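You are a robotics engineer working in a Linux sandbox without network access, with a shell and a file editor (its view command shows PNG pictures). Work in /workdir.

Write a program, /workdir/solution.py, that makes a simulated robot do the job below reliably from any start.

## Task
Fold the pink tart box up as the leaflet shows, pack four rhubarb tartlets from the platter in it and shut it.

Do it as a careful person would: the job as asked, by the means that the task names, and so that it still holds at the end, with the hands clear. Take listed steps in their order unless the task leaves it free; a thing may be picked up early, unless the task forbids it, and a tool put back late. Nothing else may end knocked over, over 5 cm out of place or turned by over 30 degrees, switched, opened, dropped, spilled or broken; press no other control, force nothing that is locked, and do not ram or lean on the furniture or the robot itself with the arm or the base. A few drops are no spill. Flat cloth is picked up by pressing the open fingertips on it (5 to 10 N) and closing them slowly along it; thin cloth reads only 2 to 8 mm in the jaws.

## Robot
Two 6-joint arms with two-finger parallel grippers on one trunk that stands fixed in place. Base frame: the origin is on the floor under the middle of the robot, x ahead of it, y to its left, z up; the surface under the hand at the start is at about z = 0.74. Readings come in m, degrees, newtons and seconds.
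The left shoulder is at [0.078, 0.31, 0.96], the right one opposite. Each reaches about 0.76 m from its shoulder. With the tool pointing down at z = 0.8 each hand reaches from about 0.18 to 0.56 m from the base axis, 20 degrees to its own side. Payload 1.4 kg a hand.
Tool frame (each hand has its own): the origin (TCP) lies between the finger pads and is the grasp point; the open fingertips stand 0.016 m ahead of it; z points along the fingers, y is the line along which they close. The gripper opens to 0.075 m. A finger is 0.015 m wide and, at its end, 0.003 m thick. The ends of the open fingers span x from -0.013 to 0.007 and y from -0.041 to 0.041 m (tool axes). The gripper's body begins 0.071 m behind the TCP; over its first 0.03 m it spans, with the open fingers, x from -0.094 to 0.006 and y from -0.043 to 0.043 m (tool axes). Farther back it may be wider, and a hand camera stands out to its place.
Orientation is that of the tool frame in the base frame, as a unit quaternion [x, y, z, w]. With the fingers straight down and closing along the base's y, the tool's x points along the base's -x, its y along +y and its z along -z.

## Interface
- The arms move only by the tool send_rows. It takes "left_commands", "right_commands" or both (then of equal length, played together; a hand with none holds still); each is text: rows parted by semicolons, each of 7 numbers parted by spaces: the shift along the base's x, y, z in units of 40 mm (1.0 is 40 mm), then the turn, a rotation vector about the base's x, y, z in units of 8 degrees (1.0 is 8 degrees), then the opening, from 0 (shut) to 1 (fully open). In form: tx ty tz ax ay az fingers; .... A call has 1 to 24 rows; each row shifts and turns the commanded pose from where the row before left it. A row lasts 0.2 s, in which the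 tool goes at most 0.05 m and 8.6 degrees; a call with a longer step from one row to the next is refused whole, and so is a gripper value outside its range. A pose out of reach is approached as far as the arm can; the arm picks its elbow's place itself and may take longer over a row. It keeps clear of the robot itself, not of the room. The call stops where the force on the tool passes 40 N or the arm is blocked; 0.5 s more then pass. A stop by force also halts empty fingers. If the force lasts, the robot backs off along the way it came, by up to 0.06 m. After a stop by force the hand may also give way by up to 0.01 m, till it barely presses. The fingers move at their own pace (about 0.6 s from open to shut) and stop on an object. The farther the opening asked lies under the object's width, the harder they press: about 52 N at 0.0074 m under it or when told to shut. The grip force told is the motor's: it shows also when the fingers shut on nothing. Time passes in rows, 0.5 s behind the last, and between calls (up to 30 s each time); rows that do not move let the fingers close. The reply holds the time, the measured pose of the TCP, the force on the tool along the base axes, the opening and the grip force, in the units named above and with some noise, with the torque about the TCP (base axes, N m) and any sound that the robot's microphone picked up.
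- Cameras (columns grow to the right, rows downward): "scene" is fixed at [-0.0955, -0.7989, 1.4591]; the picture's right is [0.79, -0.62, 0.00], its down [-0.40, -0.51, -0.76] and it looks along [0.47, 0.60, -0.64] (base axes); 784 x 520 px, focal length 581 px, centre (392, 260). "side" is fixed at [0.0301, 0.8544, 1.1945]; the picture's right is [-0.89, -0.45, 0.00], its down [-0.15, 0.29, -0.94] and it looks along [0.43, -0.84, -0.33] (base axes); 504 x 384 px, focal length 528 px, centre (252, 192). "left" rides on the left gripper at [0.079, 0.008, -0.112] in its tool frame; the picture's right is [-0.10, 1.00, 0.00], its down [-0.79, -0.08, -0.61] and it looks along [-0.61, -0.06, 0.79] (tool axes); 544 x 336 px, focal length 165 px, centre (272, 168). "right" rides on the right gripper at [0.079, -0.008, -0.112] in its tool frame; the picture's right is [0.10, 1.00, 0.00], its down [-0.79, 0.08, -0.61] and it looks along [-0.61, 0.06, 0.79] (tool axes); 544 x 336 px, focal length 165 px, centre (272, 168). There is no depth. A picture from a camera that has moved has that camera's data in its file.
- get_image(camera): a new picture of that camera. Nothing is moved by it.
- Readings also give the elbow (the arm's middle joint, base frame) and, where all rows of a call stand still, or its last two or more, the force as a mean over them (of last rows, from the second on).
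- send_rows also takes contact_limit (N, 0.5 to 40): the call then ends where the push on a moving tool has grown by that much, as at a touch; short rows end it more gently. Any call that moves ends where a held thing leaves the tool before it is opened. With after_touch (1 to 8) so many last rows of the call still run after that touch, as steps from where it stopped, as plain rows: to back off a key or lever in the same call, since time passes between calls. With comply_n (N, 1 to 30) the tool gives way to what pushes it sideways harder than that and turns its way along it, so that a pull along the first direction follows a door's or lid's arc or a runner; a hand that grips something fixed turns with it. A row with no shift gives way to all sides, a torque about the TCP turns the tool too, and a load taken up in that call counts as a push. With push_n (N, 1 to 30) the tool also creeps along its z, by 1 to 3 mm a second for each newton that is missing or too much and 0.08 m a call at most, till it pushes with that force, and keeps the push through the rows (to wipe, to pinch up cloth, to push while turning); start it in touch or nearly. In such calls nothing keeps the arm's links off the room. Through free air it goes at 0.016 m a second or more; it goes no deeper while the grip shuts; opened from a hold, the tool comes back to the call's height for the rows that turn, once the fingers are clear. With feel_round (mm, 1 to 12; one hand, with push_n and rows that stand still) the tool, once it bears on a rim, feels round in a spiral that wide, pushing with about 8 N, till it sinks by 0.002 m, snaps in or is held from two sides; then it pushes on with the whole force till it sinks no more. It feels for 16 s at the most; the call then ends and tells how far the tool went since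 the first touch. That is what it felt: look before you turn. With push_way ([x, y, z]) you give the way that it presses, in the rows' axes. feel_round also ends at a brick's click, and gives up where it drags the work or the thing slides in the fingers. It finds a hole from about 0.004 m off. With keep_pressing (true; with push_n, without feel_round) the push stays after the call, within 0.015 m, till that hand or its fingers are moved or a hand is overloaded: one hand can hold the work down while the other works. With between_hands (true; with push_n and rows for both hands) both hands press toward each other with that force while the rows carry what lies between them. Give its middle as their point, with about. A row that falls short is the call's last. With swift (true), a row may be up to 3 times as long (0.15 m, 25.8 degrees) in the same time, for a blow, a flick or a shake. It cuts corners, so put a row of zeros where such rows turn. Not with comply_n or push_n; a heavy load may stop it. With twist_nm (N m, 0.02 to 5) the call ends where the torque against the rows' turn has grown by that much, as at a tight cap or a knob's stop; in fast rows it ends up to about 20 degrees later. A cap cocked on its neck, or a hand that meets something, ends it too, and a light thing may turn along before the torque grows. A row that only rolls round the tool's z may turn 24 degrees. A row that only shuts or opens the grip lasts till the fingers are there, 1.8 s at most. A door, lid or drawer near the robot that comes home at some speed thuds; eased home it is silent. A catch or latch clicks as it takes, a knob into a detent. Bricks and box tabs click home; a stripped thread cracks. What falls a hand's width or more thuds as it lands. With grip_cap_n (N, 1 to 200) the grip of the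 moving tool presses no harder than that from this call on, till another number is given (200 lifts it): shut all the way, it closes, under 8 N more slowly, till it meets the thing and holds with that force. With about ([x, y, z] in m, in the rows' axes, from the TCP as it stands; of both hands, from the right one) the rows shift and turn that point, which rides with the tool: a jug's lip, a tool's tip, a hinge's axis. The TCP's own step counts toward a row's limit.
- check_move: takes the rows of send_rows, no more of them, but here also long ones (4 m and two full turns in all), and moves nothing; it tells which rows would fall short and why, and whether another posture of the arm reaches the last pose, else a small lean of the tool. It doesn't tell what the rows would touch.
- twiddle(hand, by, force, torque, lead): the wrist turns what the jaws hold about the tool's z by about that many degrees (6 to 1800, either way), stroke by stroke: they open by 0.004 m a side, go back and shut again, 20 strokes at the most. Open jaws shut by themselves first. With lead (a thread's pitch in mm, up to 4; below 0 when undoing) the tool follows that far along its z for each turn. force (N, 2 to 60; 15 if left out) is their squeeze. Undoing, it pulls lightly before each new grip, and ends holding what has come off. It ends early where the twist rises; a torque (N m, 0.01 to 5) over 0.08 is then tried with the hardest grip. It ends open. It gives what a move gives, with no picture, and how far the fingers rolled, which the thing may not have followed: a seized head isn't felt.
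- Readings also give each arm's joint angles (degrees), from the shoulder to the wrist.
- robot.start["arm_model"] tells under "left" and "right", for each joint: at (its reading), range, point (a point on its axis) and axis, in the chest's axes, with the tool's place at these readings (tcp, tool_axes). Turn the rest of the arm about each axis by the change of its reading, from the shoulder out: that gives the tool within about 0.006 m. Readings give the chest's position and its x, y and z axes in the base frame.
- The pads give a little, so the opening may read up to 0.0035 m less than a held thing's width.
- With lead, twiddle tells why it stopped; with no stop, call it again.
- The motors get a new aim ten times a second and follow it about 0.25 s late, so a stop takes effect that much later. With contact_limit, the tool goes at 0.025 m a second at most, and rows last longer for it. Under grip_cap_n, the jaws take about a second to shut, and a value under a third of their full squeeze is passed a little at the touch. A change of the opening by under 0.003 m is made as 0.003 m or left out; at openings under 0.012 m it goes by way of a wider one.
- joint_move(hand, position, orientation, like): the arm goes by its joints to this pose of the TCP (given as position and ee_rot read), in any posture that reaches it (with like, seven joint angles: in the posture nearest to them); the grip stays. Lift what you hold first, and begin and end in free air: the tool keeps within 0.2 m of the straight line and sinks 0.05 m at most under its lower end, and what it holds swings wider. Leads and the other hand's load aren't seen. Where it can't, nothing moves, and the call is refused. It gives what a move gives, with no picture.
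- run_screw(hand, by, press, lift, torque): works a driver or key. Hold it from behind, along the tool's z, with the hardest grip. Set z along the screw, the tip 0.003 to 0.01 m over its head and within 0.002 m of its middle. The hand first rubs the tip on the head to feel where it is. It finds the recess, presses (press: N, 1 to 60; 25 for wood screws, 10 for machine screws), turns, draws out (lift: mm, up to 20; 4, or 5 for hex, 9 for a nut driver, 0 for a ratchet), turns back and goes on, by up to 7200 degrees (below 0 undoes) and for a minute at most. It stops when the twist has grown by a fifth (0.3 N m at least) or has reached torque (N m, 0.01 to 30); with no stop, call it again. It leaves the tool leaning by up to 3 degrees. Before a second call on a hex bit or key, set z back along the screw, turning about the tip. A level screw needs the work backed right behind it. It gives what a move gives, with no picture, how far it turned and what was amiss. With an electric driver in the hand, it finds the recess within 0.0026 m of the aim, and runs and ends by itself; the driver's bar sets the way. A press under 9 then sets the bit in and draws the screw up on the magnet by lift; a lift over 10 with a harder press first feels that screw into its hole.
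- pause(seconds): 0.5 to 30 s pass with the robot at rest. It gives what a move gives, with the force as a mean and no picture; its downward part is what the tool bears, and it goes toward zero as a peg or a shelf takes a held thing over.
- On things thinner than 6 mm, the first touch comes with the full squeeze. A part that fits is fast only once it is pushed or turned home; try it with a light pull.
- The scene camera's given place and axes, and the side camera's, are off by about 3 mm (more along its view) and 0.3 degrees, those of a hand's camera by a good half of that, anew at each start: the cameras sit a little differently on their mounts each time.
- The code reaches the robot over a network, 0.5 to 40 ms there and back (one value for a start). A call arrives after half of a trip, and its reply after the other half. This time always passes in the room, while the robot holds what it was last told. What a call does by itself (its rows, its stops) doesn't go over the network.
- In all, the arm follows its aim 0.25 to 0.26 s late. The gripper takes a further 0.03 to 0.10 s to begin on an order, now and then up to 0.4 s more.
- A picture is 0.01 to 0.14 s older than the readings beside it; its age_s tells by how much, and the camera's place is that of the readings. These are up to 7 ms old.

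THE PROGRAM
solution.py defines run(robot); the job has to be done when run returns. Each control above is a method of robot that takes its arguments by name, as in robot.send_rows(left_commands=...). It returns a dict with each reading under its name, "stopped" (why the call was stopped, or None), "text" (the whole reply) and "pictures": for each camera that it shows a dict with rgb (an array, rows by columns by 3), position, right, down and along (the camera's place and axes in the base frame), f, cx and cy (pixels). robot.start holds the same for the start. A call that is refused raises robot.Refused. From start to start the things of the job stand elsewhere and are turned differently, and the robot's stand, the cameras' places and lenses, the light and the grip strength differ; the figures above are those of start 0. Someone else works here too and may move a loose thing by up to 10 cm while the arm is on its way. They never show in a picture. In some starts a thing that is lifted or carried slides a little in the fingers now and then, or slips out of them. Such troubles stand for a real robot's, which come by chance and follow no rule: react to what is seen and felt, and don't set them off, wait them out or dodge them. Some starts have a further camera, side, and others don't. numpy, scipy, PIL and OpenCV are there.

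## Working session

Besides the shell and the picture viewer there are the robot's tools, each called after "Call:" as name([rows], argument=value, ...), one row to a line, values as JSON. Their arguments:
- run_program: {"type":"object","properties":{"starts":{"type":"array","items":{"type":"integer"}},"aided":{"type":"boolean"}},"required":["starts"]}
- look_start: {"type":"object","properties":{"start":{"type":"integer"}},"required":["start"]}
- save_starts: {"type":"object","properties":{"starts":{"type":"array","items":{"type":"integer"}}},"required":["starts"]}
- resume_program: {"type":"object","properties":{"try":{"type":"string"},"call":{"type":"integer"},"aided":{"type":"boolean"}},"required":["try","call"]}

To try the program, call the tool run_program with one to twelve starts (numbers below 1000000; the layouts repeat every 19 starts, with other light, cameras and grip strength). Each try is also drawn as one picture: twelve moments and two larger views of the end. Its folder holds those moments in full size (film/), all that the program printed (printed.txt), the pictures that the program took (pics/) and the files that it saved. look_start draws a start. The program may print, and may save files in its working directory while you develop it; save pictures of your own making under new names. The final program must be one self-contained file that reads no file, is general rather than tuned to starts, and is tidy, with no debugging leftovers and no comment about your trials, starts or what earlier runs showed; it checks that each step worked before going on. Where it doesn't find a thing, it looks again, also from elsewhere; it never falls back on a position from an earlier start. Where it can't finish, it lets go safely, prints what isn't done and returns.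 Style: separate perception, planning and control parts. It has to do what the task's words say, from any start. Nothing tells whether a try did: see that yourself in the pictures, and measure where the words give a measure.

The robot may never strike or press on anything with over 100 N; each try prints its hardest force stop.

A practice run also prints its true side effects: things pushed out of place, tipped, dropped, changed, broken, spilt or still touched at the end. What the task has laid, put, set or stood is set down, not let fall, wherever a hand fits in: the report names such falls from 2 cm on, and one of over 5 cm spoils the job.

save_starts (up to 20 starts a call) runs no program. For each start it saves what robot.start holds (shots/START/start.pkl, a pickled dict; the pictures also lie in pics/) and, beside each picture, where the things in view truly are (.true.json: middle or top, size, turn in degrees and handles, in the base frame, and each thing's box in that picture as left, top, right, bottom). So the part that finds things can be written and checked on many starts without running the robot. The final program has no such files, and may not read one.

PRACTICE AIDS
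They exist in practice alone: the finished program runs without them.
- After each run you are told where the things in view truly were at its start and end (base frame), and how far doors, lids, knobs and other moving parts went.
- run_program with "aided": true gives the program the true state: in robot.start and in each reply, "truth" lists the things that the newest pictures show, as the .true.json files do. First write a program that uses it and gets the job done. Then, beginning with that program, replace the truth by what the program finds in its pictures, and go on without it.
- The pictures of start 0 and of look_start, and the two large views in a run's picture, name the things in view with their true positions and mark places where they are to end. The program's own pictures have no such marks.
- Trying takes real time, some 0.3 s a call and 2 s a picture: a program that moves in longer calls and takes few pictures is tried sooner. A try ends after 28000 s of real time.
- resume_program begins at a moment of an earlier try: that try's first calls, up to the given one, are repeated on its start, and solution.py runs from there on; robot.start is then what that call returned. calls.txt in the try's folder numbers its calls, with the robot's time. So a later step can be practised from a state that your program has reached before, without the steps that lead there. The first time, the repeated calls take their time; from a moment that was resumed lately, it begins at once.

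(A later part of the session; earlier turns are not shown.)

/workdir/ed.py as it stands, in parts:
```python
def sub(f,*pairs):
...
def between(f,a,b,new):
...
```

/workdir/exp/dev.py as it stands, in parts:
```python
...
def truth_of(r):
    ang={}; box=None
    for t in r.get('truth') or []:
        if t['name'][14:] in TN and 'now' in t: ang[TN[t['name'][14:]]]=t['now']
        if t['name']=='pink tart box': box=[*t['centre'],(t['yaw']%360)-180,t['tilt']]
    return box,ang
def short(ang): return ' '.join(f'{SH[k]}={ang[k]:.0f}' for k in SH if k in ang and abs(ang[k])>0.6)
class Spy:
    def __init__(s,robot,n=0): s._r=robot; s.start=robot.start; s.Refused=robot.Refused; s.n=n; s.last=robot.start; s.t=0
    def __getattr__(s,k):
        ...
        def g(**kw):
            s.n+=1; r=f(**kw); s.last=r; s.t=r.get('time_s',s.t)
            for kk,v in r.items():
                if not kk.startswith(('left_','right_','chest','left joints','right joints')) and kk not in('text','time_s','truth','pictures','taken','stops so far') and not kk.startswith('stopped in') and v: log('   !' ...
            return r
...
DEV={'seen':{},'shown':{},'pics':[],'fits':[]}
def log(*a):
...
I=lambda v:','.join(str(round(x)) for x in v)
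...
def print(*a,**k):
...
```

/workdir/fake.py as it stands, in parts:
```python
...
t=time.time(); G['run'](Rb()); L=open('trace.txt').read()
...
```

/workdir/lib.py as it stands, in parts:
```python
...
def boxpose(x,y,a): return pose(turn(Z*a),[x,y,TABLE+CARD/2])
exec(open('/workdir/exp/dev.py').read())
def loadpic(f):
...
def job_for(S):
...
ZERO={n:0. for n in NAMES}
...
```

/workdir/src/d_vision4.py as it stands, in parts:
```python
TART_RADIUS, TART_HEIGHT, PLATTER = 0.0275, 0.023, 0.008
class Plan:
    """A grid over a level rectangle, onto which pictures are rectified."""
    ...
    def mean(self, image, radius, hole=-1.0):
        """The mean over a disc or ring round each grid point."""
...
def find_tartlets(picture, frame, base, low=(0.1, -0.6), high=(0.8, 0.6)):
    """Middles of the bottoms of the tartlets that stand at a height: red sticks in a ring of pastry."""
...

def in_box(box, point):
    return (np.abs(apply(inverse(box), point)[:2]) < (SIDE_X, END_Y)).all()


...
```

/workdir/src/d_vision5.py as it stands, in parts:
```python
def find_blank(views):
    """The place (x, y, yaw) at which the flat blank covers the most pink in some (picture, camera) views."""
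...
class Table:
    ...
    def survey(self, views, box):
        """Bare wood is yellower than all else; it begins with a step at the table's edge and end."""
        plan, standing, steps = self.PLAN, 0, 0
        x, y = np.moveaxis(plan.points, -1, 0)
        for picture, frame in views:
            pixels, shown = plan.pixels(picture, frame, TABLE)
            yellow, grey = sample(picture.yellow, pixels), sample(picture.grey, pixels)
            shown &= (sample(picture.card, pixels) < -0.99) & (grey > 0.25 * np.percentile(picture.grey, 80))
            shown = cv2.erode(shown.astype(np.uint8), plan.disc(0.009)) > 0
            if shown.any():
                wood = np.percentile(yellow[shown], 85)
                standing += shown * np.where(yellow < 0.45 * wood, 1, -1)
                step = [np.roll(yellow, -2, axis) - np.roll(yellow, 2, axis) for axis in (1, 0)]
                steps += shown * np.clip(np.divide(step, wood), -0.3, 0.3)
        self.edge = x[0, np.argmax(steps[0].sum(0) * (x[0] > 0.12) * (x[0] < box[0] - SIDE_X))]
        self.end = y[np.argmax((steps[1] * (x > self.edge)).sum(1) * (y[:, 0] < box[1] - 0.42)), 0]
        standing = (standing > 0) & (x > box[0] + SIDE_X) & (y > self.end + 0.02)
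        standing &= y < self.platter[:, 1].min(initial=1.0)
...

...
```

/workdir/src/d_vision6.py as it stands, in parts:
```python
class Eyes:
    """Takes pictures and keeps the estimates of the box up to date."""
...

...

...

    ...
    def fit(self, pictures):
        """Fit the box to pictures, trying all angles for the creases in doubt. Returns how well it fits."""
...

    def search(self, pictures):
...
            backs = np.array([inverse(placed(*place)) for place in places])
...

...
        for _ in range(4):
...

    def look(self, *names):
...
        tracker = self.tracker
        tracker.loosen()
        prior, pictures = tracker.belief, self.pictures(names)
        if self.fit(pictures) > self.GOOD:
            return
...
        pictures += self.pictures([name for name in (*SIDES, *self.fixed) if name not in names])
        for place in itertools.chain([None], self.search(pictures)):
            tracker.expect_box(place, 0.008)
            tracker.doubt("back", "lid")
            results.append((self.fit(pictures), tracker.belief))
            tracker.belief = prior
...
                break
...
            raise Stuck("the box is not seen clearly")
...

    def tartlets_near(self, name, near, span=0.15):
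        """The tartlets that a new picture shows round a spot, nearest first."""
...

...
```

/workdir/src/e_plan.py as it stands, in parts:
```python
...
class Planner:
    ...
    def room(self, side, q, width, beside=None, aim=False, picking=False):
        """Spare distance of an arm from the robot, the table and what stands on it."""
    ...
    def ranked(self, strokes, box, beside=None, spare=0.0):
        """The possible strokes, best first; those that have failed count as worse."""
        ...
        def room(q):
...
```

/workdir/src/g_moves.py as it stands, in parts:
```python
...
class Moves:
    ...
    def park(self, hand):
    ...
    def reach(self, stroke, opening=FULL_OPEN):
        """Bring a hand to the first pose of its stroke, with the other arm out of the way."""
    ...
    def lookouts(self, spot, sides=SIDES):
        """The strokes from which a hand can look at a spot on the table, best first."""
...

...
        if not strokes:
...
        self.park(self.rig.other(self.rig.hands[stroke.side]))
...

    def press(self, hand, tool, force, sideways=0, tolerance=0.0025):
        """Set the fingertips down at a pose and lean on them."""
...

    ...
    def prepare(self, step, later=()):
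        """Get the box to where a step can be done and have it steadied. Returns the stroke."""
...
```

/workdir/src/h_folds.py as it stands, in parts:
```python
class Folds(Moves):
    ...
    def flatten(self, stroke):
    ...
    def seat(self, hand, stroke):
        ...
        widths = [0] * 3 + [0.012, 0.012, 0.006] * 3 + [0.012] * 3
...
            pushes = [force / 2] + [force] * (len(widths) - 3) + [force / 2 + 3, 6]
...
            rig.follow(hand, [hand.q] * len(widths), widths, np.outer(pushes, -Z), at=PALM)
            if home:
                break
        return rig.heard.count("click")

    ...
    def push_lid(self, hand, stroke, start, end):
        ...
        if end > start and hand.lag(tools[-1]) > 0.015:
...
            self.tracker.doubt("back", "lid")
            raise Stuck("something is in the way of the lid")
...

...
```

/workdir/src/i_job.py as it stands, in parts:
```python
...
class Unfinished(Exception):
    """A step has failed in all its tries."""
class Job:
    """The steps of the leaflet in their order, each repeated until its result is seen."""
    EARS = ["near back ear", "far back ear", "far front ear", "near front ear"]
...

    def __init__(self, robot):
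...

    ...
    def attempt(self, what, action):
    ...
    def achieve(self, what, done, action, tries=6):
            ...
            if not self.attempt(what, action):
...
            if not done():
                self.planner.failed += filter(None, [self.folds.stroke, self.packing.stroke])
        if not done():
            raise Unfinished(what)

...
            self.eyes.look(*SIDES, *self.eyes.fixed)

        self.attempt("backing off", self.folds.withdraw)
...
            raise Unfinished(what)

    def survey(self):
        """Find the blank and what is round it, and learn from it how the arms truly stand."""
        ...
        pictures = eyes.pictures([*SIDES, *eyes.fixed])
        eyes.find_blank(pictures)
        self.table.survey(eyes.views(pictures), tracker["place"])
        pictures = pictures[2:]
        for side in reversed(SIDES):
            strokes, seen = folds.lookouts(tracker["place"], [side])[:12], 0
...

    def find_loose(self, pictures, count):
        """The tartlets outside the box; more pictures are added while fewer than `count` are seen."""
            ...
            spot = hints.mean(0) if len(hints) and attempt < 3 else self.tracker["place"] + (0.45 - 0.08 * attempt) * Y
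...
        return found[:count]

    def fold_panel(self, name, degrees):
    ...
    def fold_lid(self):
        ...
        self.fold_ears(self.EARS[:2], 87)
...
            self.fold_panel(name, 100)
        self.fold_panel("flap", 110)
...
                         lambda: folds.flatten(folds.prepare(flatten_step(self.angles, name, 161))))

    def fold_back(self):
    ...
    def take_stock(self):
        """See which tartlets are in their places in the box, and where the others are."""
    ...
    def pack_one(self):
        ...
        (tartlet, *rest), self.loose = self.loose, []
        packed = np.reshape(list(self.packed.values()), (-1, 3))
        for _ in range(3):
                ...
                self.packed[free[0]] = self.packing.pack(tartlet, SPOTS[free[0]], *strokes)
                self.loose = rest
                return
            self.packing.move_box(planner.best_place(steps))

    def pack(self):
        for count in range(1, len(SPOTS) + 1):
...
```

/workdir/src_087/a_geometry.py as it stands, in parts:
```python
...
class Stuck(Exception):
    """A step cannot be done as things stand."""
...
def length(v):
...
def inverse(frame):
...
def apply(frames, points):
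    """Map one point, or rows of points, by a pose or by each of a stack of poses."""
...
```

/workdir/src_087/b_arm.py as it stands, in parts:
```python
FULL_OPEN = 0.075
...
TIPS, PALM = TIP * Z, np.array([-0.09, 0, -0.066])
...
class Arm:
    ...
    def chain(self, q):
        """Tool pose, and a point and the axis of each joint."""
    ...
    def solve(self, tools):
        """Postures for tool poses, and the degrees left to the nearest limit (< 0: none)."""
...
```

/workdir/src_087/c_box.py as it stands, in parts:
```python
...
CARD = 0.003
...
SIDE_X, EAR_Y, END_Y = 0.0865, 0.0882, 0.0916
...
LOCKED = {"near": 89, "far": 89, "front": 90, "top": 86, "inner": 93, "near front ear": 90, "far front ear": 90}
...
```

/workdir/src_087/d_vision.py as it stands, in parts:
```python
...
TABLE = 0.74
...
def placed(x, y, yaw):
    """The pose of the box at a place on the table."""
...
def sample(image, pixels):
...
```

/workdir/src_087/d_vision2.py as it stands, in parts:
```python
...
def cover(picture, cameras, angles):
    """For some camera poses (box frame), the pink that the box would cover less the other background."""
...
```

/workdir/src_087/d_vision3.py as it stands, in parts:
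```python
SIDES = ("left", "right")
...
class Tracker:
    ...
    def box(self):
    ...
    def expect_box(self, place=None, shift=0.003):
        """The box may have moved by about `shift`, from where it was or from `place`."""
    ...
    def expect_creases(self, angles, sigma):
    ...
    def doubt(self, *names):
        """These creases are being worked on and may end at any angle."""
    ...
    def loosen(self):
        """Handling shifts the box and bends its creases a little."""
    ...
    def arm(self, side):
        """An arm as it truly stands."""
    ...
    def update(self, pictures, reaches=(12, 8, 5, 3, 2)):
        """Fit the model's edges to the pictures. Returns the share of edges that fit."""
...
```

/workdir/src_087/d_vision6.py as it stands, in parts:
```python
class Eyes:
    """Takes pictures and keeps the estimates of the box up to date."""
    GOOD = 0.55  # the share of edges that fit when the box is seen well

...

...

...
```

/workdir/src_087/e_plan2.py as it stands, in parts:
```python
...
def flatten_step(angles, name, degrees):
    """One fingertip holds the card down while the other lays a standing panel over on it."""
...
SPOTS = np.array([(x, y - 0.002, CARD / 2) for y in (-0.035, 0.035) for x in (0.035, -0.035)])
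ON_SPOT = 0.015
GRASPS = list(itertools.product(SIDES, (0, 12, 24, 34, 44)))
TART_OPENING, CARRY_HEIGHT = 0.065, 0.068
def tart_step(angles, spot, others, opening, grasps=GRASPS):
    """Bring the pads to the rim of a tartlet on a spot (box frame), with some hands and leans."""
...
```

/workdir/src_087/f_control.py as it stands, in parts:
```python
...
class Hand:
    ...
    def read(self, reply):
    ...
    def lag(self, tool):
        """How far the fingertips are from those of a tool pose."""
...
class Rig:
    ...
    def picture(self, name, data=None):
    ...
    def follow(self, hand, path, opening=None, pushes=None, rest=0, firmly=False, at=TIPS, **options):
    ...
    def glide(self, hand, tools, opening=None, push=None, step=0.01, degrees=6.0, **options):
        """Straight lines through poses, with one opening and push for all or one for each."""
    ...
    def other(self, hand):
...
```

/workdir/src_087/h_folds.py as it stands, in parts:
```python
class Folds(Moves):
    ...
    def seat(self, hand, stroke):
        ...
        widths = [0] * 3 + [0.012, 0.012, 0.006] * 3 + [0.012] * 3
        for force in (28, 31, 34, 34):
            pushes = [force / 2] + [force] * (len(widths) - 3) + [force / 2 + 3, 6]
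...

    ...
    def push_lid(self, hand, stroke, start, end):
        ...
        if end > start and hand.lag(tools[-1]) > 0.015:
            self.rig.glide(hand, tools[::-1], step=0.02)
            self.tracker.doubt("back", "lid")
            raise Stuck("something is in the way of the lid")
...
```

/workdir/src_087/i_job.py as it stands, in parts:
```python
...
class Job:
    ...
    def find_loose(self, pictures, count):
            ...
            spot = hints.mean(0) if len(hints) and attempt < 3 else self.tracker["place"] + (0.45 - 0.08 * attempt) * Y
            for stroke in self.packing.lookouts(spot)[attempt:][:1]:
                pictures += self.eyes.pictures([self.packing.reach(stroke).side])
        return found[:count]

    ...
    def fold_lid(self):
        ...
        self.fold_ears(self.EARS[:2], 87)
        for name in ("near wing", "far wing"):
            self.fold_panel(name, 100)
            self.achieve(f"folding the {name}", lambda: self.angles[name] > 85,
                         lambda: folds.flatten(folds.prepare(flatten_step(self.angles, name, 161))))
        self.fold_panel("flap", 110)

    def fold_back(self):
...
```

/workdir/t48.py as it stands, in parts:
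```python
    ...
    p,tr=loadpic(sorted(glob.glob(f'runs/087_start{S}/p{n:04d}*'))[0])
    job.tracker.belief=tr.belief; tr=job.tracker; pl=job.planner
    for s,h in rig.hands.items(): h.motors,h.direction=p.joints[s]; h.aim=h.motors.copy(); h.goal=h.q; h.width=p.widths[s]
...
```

View /workdir/v/a.png

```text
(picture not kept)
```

```bash
cd /workdir && python3 - <<'EOF'
from ed import *
sub('src/d_vision5.py',("steps[0].sum(0) * (x[0] < box[0] - SIDE_X))]","steps[0].sum(0) * (x[0] > 0.12) * (x[0] < box[0] - SIDE_X))]"))
between('src/d_vision6.py','    def search(','    def tartlets_near','''    def search(self, pictures):
        """Places round the last known one at which the box covers the pink best, best first."""
        def rated(centre, spacing, count):
            steps = np.arange(-count, count + 1) * spacing
            places = centre + np.array(list(itertools.product(steps, steps, 3.5 * steps[::2])))
            backs = np.array([inverse(placed(*place)) for place in places])
            return places, sum(cover(picture, backs @ frame, angles) for picture, frame in views)

        views, angles = self.views(pictures), self.tracker.angles
        places, scores = rated(self.tracker["place"], 0.03, 8)
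        for _ in range(4):
            rough = places[scores.argmax()]
            scores[length((places - rough) * (1, 1, 0.14)) < 0.05] = -np.inf
            finer, fine_scores = rated(rough, 0.008, 4)
            yield finer[fine_scores.argmax()]

    def look(self, *names):
        """See the box with some cameras, or else with all, wherever it and its lid have got to."""
        tracker = self.tracker
        tracker.loosen()
        prior, pictures = tracker.belief, self.pictures(names)
        if self.fit(pictures) > self.GOOD:
            return
        tracker.belief, results = prior, []
        pictures += self.pictures([name for name in (*SIDES, *self.fixed) if name not in names])
        for place in itertools.chain([None], self.search(pictures)):
            tracker.expect_box(place, 0.008)
            tracker.doubt("back", "lid")
            results.append((self.fit(pictures), tracker.belief))
            tracker.belief = prior
            if results[-1][0] > self.SURE:
                break
        share, best = max(results, key=lambda result: result[0])
        if share < self.GOOD:
            raise Stuck("the box is not seen clearly")
        tracker.belief = best

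''')
sub('src/d_vision6.py',("    GOOD = 0.55  # the share of edges that fit when the box is seen well","    GOOD, SURE = 0.55, 0.7  # shares of the box's edges that fit"))
sub('src/h_folds.py',('''            self.rig.glide(hand, tools[::-1], step=0.02)
''','''            self.rig.glide(hand, tools[np.argmin([hand.lag(tool) for tool in tools[1:]])::-1], step=0.02)
'''),('''            rig.follow(hand, [hand.q] * len(widths), widths, np.outer(pushes, -Z), at=PALM)
            if rig.heard.count("click") >= 2:
                break
''','''            home = rig.heard.count("click") >= 2
            rig.follow(hand, [hand.q] * len(widths), widths, np.outer(pushes, -Z), at=PALM)
            if home:
                break
'''),("for force in (28, 31, 34, 34):","for force in (28, 31, 34, 34, 34):"))
between('src/i_job.py','''                self.attempt("backing off"''','    def survey','''                self.recover(what)
            if not done():
                self.planner.failed += filter(None, [self.folds.stroke, self.packing.stroke])
        if not done():
            raise Unfinished(what)

    def recover(self, what):
        """Back off and look at the whole box with all cameras, one hand's from above."""
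        def look(choice):
            if choice is not None:
                self.folds.overlook(self.tracker["place"], choice)
            self.eyes.look(*SIDES, *self.eyes.fixed)

        self.attempt("backing off", self.folds.withdraw)
        self.attempt("looking again", lambda: look(None))
        if not any(self.attempt("looking from above", lambda: look(choice)) for choice in range(4)):
            raise Unfinished(what)

''')
sub('src/g_moves.py',('''    def press(self''','''    def overlook(self, spot, choice=0):
        """Bring a hand to one of the places from which it sees a spot. Returns its camera's name."""
        strokes = self.lookouts(spot)
        if not strokes:
            raise Stuck("no hand gets a view")
        stroke = strokes[7 * choice % len(strokes)]
        self.park(self.rig.other(self.rig.hands[stroke.side]))
        return self.reach(stroke).side

    def press(self'''))
sub('src/i_job.py',('''            for stroke in self.packing.lookouts(spot)[attempt:][:1]:
                pictures += self.eyes.pictures([self.packing.reach(stroke).side])
''','''            pictures += self.eyes.pictures([self.packing.overlook(spot, attempt)])
'''),('''        eyes.find_blank(pictures)
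        pictures = pictures[2:]
''','''        eyes.find_blank(pictures)
        self.table.survey(eyes.views(pictures), tracker["place"])
        pictures = pictures[2:]
'''),('''        for name in ("near wing", "far wing"):
            self.fold_panel(name, 100)
            self.achieve(f"folding the {name}", lambda: self.angles[name] > 85,
                         lambda: folds.flatten(folds.prepare(flatten_step(self.angles, name, 161))))
        self.fold_panel("flap", 110)
''','''        for name in self.WINGS:
            self.fold_panel(name, 100)
        self.fold_panel("flap", 110)
        for name in self.WINGS:
            self.achieve(f"folding the {name}", lambda: self.angles[name] > 87,
                         lambda: folds.flatten(folds.prepare(flatten_step(self.angles, name, 161))))
'''),('''"near front ear"]
''','''"near front ear"]
    WINGS = ["near wing", "far wing"]
'''))
EOF
grep -n "def take_stock" -A48 src/i_job.py | head -5
```

```text
178:    def take_stock(self):
179-        """See which tartlets are in their places in the box, and where the others are."""
180-        eyes, packing, pictures = self.eyes, self.packing, []
181-        for stroke in packing.lookouts(self.tracker["place"])[:1]:
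182-            pictures += eyes.pictures([packing.reach(stroke).side])
```

```bash
cd /workdir && python3 - <<'EOF'
from ed import *
sub('src/d_vision4.py',('''def in_box(box''','''def is_taken(picture, frame, spot):
    """Whether something other than card shows where a tartlet on a spot would have its top."""
    plan = Plan(spot - 0.018, spot + 0.018, 0.002)
    pixels, shown = plan.pixels(picture, frame, spot[2] + TART_HEIGHT)
    return (shown & (sample(picture.card, pixels) < -0.5)).mean() > 0.15


def in_box(box'''))
between('src/i_job.py','    def take_stock','        packed = np.reshape','''    def take_stock(self):
        """See which places in the box are taken, and where the other tartlets are."""
        eyes = self.eyes
        camera = self.packing.overlook(self.tracker["place"])
        eyes.look(camera)
        box, pictures = self.tracker.box, eyes.pictures([camera])
        view, strays = eyes.views(pictures)[0], []
        self.packed = {index: spot for index, spot in enumerate(SPOTS) if is_taken(*view, apply(box, spot))}
        for tartlet in find_tartlets(*view, TABLE + CARD):
            spot = apply(inverse(box), tartlet)
            distances = length(SPOTS - spot)
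            if distances.min() < ON_SPOT:
                self.packed[distances.argmin()] = spot
            elif in_box(box, tartlet):
                strays.append(tartlet)
                self.packed = {k: at for k, at in self.packed.items() if length(at - spot) > 0.045}
        missing = len(SPOTS) - len(self.packed) - len(strays)
        outside = self.find_loose(pictures + eyes.pictures(eyes.fixed), missing) if missing > 0 else []
        self.loose = strays + sorted(outside, key=lambda tartlet: -tartlet[0])
        if len(outside) == len(SPOTS):
            self.table.platter = outside[:, :2]

    def pack_one(self):
        planner, tracker = self.planner, self.tracker
        if not self.loose:
            self.take_stock()
        free = [index for index in range(len(SPOTS)) if index not in self.packed]
        if not free or not self.loose:
            return
        (tartlet, *rest), self.loose = self.loose, []
        if in_box(tracker.box, tartlet):
            free.sort(key=lambda index: length(apply(tracker.box, SPOTS[index]) - tartlet))
''')
sub('src/i_job.py',('''                self.loose = rest
                return
''','''                self.loose = rest
                if not rest:
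                    self.take_stock()
                return
'''))
# log tartlets/platter moves
sub('exp/dev.py',('''            for kk,v in r.items():
''','''            for t in r.get('truth') or []:
                if t['name'] in('platter','rhubarb tartlet'):
                    old=DEV.setdefault(t['name'],[]); c=np.array(t['centre'])
                    if all(length(c-o)>.012 for o in old) and c[2]<.775: old.append(c); log('   T',s.n,t['name'][:4],I(c*1e3),'tilt',t.get('tilt'))
            for kk,v in r.items():
'''),("and not kk.startswith('stopped in') and v","and not kk.startswith('stopped in') and v and (DEV.get(kk)!=v or not kk.startswith('hardest')) and not DEV.update({kk:v})"))
EOF
cat > t53.py <<'EOF'
exec(open('lib.py').read())
for f in ('087_start14/p0422_right','087_start14/p0461_right','087_start7/p0556_right','087_start7/p0600_left'):
    p,tr=loadpic(f'runs/{f}.pk'); fr=tr.camera(p)[0]; o=[]
    for s in apply(tr.box,SPOTS):
        plan = Plan(s - 0.018, s + 0.018, 0.002); pixels, shown = plan.pixels(p, fr, s[2] + TART_HEIGHT); o.append((shown & (sample(p.card, pixels) < -0.5)).mean())
    print(f,np.array(o))
EOF
python3 t53.py; sed -i 's/print(a,I(np.degrees(q)),round(m),.*/print(a,round(pl.room("right",q,0.)*1e3),end="; ")/' t48.py; python3 t48.py; ./mk.sh e40; ./fall.sh 3 7 13 16 18 0 5 10
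```

```text
087_start14/p0422_right [0. 0. 0. 0.]
087_start14/p0461_right [0.5789 0.6199 0.     0.    ]
087_start7/p0556_right [0. 0. 0. 0.]
087_start7/p0600_left [0.4912 0.4737 0.4415 0.5029]
0 40 60 70 0.3 [ 0.3017 -0.1981  0.0598] zero [-0.514  -0.2598  0.6295  1.3295 -3.3448  3.1531] [-0.1389 -0.0841 -0.0462 -1.7678 -0.1525  1.7235] [ 0.0078 -0.0064 -0.0025 -0.0002 -0.0155 -0.0015]
 1 DONE shut 1 S 3 cpu 39 sim 702 moves 3 
 1 DONE shut 1 S 7 cpu 74 sim 754 moves 7 
 1 DONE shut 1 S 13 cpu 66 sim 750 moves 7 
 1 DONE shut 1 S 16 cpu 49 sim 744 moves 6 
 1 DONE shut 1 S 0 cpu 34 sim 757 moves 6 
 1 DONE shut 1 S 18 cpu 79 sim 756 moves 9 
 6 packing tartlet 4: there is no place on the table where the hands can do it 1 UNFINISHED packing tartlet 4 1 S 5 cpu 44 sim 654 moves 6 
 1 DONE shut 1 S 10 cpu 49 sim 786 moves 9 Traceback (most recent call last):
  File "/workdir/t48.py", line 16, in <module>
    print(a,round(pl.room("right",q,0.)*1e3),end="; ")
                  ~~~~~~~^^^^^^^^^^^^^^
  File "/workdir/src/e_plan.py", line 132, in room
    rooms.append((self.table.distance(centres) - 0.01 - radii)[..., :-FINGER_BALLS if picking else None].min(-1))
                  ~~~~~~~~~~~~~~~~~~~^^^^^^^^^
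  File "/workdir/src/d_vision5.py", line 54, in distance
    height, inside = points[..., 2] - TABLE, points[..., 1] - self.end
                                                              ^^^^^^^^
AttributeError: 'Table' object has no attribute 'end'
```

```bash
cd /workdir && sed -i 's/pl=job.planner/pl=job.planner; job.table.end=-.9/' t48.py && python3 t48.py | cut -c1-90; for s in 5 18 10; do echo; grep -E '^==' /tmp/fk/$s/trace.txt | grep -v hold | sed -E 's/^== [0-9]+ //' | tr '\n' ';' | cut -c1-1700; done
```

```text
0 40 60 70 0.3 [ 0.3017 -0.1981  0.0598] zero [-0.514  -0.2598  0.6295  1.3295 -3.3448  3.
60 25; 66 26; 72 8; 78 -9; 84 -25; 90 -37; 96 -42; 102 -39; 5 40 50 70 0.4 [ 0.3051 -0.218
60 50; 66 49; 72 31; 78 16; 84 3; 90 -8; 96 -17; 102 -22; 

raise_panel far r0.0 289,-232,-31;crease far r0.1 285,-230,-31;move_box 285,-230,-31;raise_panel near r0.0 380,-220,-30;crease near r0.0 383,-222,-30;raise_panel inner r0.1 383,-222,-30;crease inner r0.1 381,-225,-30;move_box 381,-225,-30;fold_ear near back ear r0.0 380,-260,6;fold_ear far back ear r0.0 380,-260,6;fold_ear far front ear r0.0 380,-260,6;move_box 380,-260,6;fold_ear near front ear l0.0 360,-220,-36;lift_front inner l0.3 360,-220,-36;move_box 360,-220,-36;roll_in front l0.1 320,-240,12;raise_panel near wing r0.0 320,-240,12;crease near wing r0.0 329,-238,12;raise_panel far wing r0.1 329,-238,12;crease far wing r0.0 319,-240,12;raise_panel flap r0.0 319,-240,12;crease flap r0.0 317,-231,12;flatten near wing r0.0 317,-231,12;flatten far wing r0.0 317,-231,12;lift_back flap r0.0 317,-231,12;raise_back grip r0.1 317,-231,12;pack pick r-0.1 317,-231,12;pack pick r-0.4 317,-231,12;pack pick r-0.1 317,-231,12;

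raise_panel near r0.1 431,-117,-7;move_box 435,-117,-7;crease near r0.0 380,-120,-36;raise_panel far r0.0 380,-119,-36;crease far r0.0 377,-117,-36;raise_panel inner l0.1 377,-116,-36;crease inner l0.1 376,-118,-36;move_box 377,-118,-36;fold_ear near back ear r0.0 400,-220,12;fold_ear far back ear r0.0 400,-220,12;fold_ear far front ear r0.3 400,-220,12;move_box 400,-220,12;fold_ear near front ear r0.0 440,-240,24;move_box 440,-240,24;lift_front inner l0.0 400,-200,24;roll_in front l0.2 400,-200,24;raise_panel near wing r0.1 400,-200,24;crease near wing r0.0 409,-196,24;move_box 410,-196,24;raise_panel far wing r0.0 380,-160,12;crease far wing r0.0 372,-161,12;raise_panel flap r0.0 372,-161,12;crease flap r0.0 371,-152,12;flatten near wing r0.0 371,-152,12;flatten far wing r0.0 371,-152,12;move_box 371,-152,12;lift_back flap r0.0 400,-120,12;raise_back grip r0.1 400,-120,12;pack pick l-0.1 400,-120,12;pack pick l-0.2 400,-120,12;pack pick l-0.1 400,-120,12;pack pick l-0.4 400,-120,12;shut_lid grip r0.1 400,-120,12;tuck front l0.0 400,-120,12;

raise_panel near r0.1 487,-305,-24;move_box 492,-307,-24;crease near r0.1 400,-360,30;raise_panel far r0.0 401,-360,30;crease far r0.0 398,-362,30;raise_panel inner r0.1 399,-362,30;crease inner r0.0 400,-365,30;fold_ear near back ear r0.3 401,-364,30;move_box 401,-364,30;fold_ear far back ear r0.0 420,-260,12;fold_ear far front ear r0.3 420,-260,12;move_box 420,-260,12;fold_ear near front ear r0.2 460,-260,24;move_box 460,-260,24;lift_front inner l0.0 420,-200,24;roll_in front l0.1 420,-200,24;fold_ear near back ear r0.0 420,-200,24;raise_panel near wing r0.3 420,-200,24;crease near wing r0.0 429,-196,24;raise_panel far wing r0.3 430,-196,24;crease far wing r0.3 422,-200,24;raise_panel flap r0.3 422,-200,24;crease flap r0.3 419,-192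,24;flatten near wing r0.3 419,-192,24;flatten far wing r0.1 419,-192,24;lift_back flap r0.3 419,-192,24;raise_back grip r0.1 419,-192,24;move_box 419,-192,24;pack pick l-0.1 380,-100,-6;pack pick l-0.1 380,-100,-6;pack pick l-0.4 380,-100,-6;pack pick l-0.4 380,-100,-6;move_box 380,-100,-6;shut_lid grip r0.1 380,-100,6;tuck front l0.0 380,-100,6;
```

```bash
cd /workdir && cat > t54.py <<'EOF'
exec(open('lib.py').read())
from collections import Counter
job=job_for(5); tr=job.tracker; pl=job.planner
A={**ZERO,**LOCKED,'near back ear':91,'far back ear':91,'near wing':90,'far wing':90,'flap':62,'back':40,'lid':4}
tr.expect_creases(A,1); tr.expect_box([.317,-.231,np.radians(12)])
print(job.table.platter)
for t in job.table.platter:
    s=apply(inverse(tr.box),[*t,.748]); ps=pl.ranked(tart_step(A,s,np.zeros((0,3)),FULL_OPEN).strokes,tr.box,spare=.1)
    print(t,{k:[p.yaw for p in ps if (p.side,p.lean)==k] for k in GRASPS if any((p.side,p.lean)==k for p in ps)})
for i,s in enumerate(SPOTS):
    st=tart_step(A,s,np.delete(SPOTS,i,0),TART_OPENING).strokes; ps=pl.ranked(st,tr.box,spare=.1)
    print(s,{k:[p.yaw for p in ps if (p.side,p.lean)==k] for k in GRASPS if any((p.side,p.lean)==k for p in ps)})
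EOF
python3 t54.py
```

```text
[[0.31  0.145]
 [0.276 0.021]
 [0.354 0.062]
 [0.232 0.104]]
[0.31  0.145] {('left', 0): [-150, -135, -120, -105, -90, -75, -60, -45, -30, -15, 0, 15, 30, 45, 60, 75], ('left', 12): [-150, -135, -120, -105, -90, -75, -60, 30, 45, 60, -45, 15], ('left', 24): [-135, -120, -105, -90, -75, -60, 45, 60, 30], ('left', 34): [-135, -120, -105, -90, -75, 45, -60], ('left', 44): [-120, -105, -90, -75, -60], ('right', 0): [-60, -45, 150, 135, 165], ('right', 12): [30, 45, 60, 75, 90, 105, 120, 135, -45, 15, 150], ('right', 24): [45, 60, 75, 90, 105, 120, 135, 30], ('right', 34): [45, 60, 75, 90, 105, 120, 135]}
[0.276 0.021] {('left', 0): [-105, -90, -75, -60, 45, 30, -120, -45], ('left', 12): [-105, -90, -75, -120, 45, -135, -165, -150], ('left', 24): [-135, -120, -105, -90, -150, -75, -165], ('left', 34): [-150, -135, -120, -105, -90, -75], ('right', 0): [-60, 45, 60, 75, 90, 30, -75, -45], ('right', 12): [60, 75, 90, 45, 105, 150], ('right', 24): [60, 75, 90, 135, 105, 120, 150, 45], ('right', 34): [60, 75, 90, 105, 120, 135], ('right', 44): [60, 120, 135]}
[0.354 0.062] {('left', 0): [-150, -135, -120, -105, -90, -75, -60, -45, -30, -15, 0, 15, 30, 45, 60, -165], ('left', 12): [-150, -135, -120, -105, -90, -75, -60, -45, -30, -15, 0, 15, 30, 45, 60, -165], ('left', 24): [-150, -135, -120, -105, -90, -75, -60, -45, -30, -15, 0, 15, 30, 45], ('left', 34): [-135, -120, -105, -90, -75, -60, -45, 15, 30, 45, -30, 0, -15, -150], ('left', 44): [-135, -120, -105, 45], ('right', 0): [-60, -45, -30, -15, 0, 15, 30, 45, 60, 75, 90, 105, 120, 135, 150, -75], ('right', 12): [-60, -45, -30, -15, 0, 15, 30, 45, 60, 75, 90, 105, 120, 135, 150, -75], ('right', 24): [-60, -45, -30, -15, 0, 15, 30, 45, 60, 75, 90, 105, 120, 135], ('right', 34): [-45, 15, 30, 45, 60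, 75, 90, 105, 120, 135, -30, -60, 0, -15], ('right', 44): [60, 75, 90, 105, 120, 45]}
[0.232 0.104] {}
[ 0.035  -0.037   0.0015] {('right', 12): [0, 30], ('right', 24): [-45, -30, -15, 0], ('right', 34): [-45, 0, -75, -15], ('right', 44): [0]}
[-0.035  -0.037   0.0015] {('right', 0): [45, 60, 30, -15], ('right', 12): [45, -60, 30]}
[0.035  0.033  0.0015] {('left', 34): [-75], ('right', 12): [-30, 120], ('right', 24): [45], ('right', 34): [45, 60, -75, 75, 15]}
[-0.035   0.033   0.0015] {('left', 34): [-105], ('right', 0): [-60], ('right', 12): [60], ('right', 34): [105]}
```

```bash
cd /workdir && cat >> t54.py <<'EOF'
print()
def best(t,roll=False):
    s=apply(inverse(tr.box),[*t,.748]); out=[]
    for p in tart_step(A,s,np.zeros((0,3)),FULL_OPEN).strokes:
        q,m=tr.arm(p.side).solve(tr.box@p.tools)
        if m.min()>0: out.append((round(pl.room(p.side,q,p.width,picking=True).min()*1e3),round(m.min()),p.side[0],p.lean,p.yaw))
    return sorted(out)[::-1][:7]
for t in ((.232,.104),(.21,.104),(.232,.2),(.232,.26),(.25,.3),(.232,0)): job.table.platter=np.array([t]); print(t,best(t))
for S in range(20):
    T={tuple(t['centre'][:2]) for f in glob.glob(f'/workdir/shots/{S}/pics/*.true.json') for t in json.load(open(f))['things'] if t['name']=='rhubarb tartlet'}; print(S,min(T),end=' ')
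EOF
python3 t54.py | tail -7
```

```text
(0.232, 0.104) [(11, 5, 'r', 44, 150), (1, 24, 'r', 44, 135), (-3, 45, 'l', 0, -75), (-4, 1, 'l', 44, -150), (-6, 11, 'r', 34, 150), (-7, 45, 'l', 0, -90), (-7, 7, 'l', 0, 60)]
(0.21, 0.104) [(-11, 8, 'r', 44, 150), (-20, 45, 'l', 0, -60), (-20, 44, 'l', 0, -45), (-20, 43, 'l', 0, -30), (-20, 42, 'l', 0, -15), (-20, 40, 'l', 0, 0), (-20, 37, 'l', 0, 15)]
(0.232, 0.2) [(0, 16, 'r', 44, 135), (-4, 32, 'l', 0, -75), (-8, 42, 'r', 44, 120), (-8, 31, 'l', 0, -90), (-8, 23, 'l', 0, 60), (-10, 22, 'l', 12, -90), (-10, 14, 'l', 0, 75)]
(0.232, 0.26) [(-4, 26, 'l', 0, -75), (-8, 21, 'l', 0, 60), (-8, 5, 'r', 44, 120), (-9, 24, 'l', 0, -90), (-11, 23, 'l', 0, 45), (-11, 20, 'l', 12, 75), (-11, 19, 'l', 12, 60)]
(0.25, 0.3) [(12, 27, 'l', 0, -75), (10, 26, 'l', 0, 60), (9, 25, 'l', 0, -90), (7, 24, 'l', 0, 75), (7, 22, 'l', 12, 75), (7, 22, 'l', 12, 60), (7, 22, 'l', 12, -90)]
(0.232, 0) [(6, 3, 'l', 44, -165), (1, 11, 'r', 44, 135), (-2, 37, 'l', 0, -75), (-4, 22, 'l', 44, -150), (-5, 2, 'r', 34, 150), (-7, 37, 'l', 0, -90), (-7, 1, 'r', 0, -75)]
0 (0.34, 0.132) 1 (0.262, 0.155) 2 (0.25, 0.234) 3 (0.54, 0.211) 4 (0.429, 0.124) 5 (0.232, 0.104) 6 (0.481, 0.191) 7 (0.402, 0.201) 8 (0.441, 0.099) 9 (0.31, 0.179) 10 (0.524, 0.054) 11 (0.254, 0.225) 12 (0.342, 0.013) 13 (0.35, 0.29) 14 (0.419, 0.154) 15 (0.395, 0.18) 16 (0.278, 0.302) 17 (0.33, 0.021) 18 (0.376, 0.252) 19 (0.34, 0.132) 
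```

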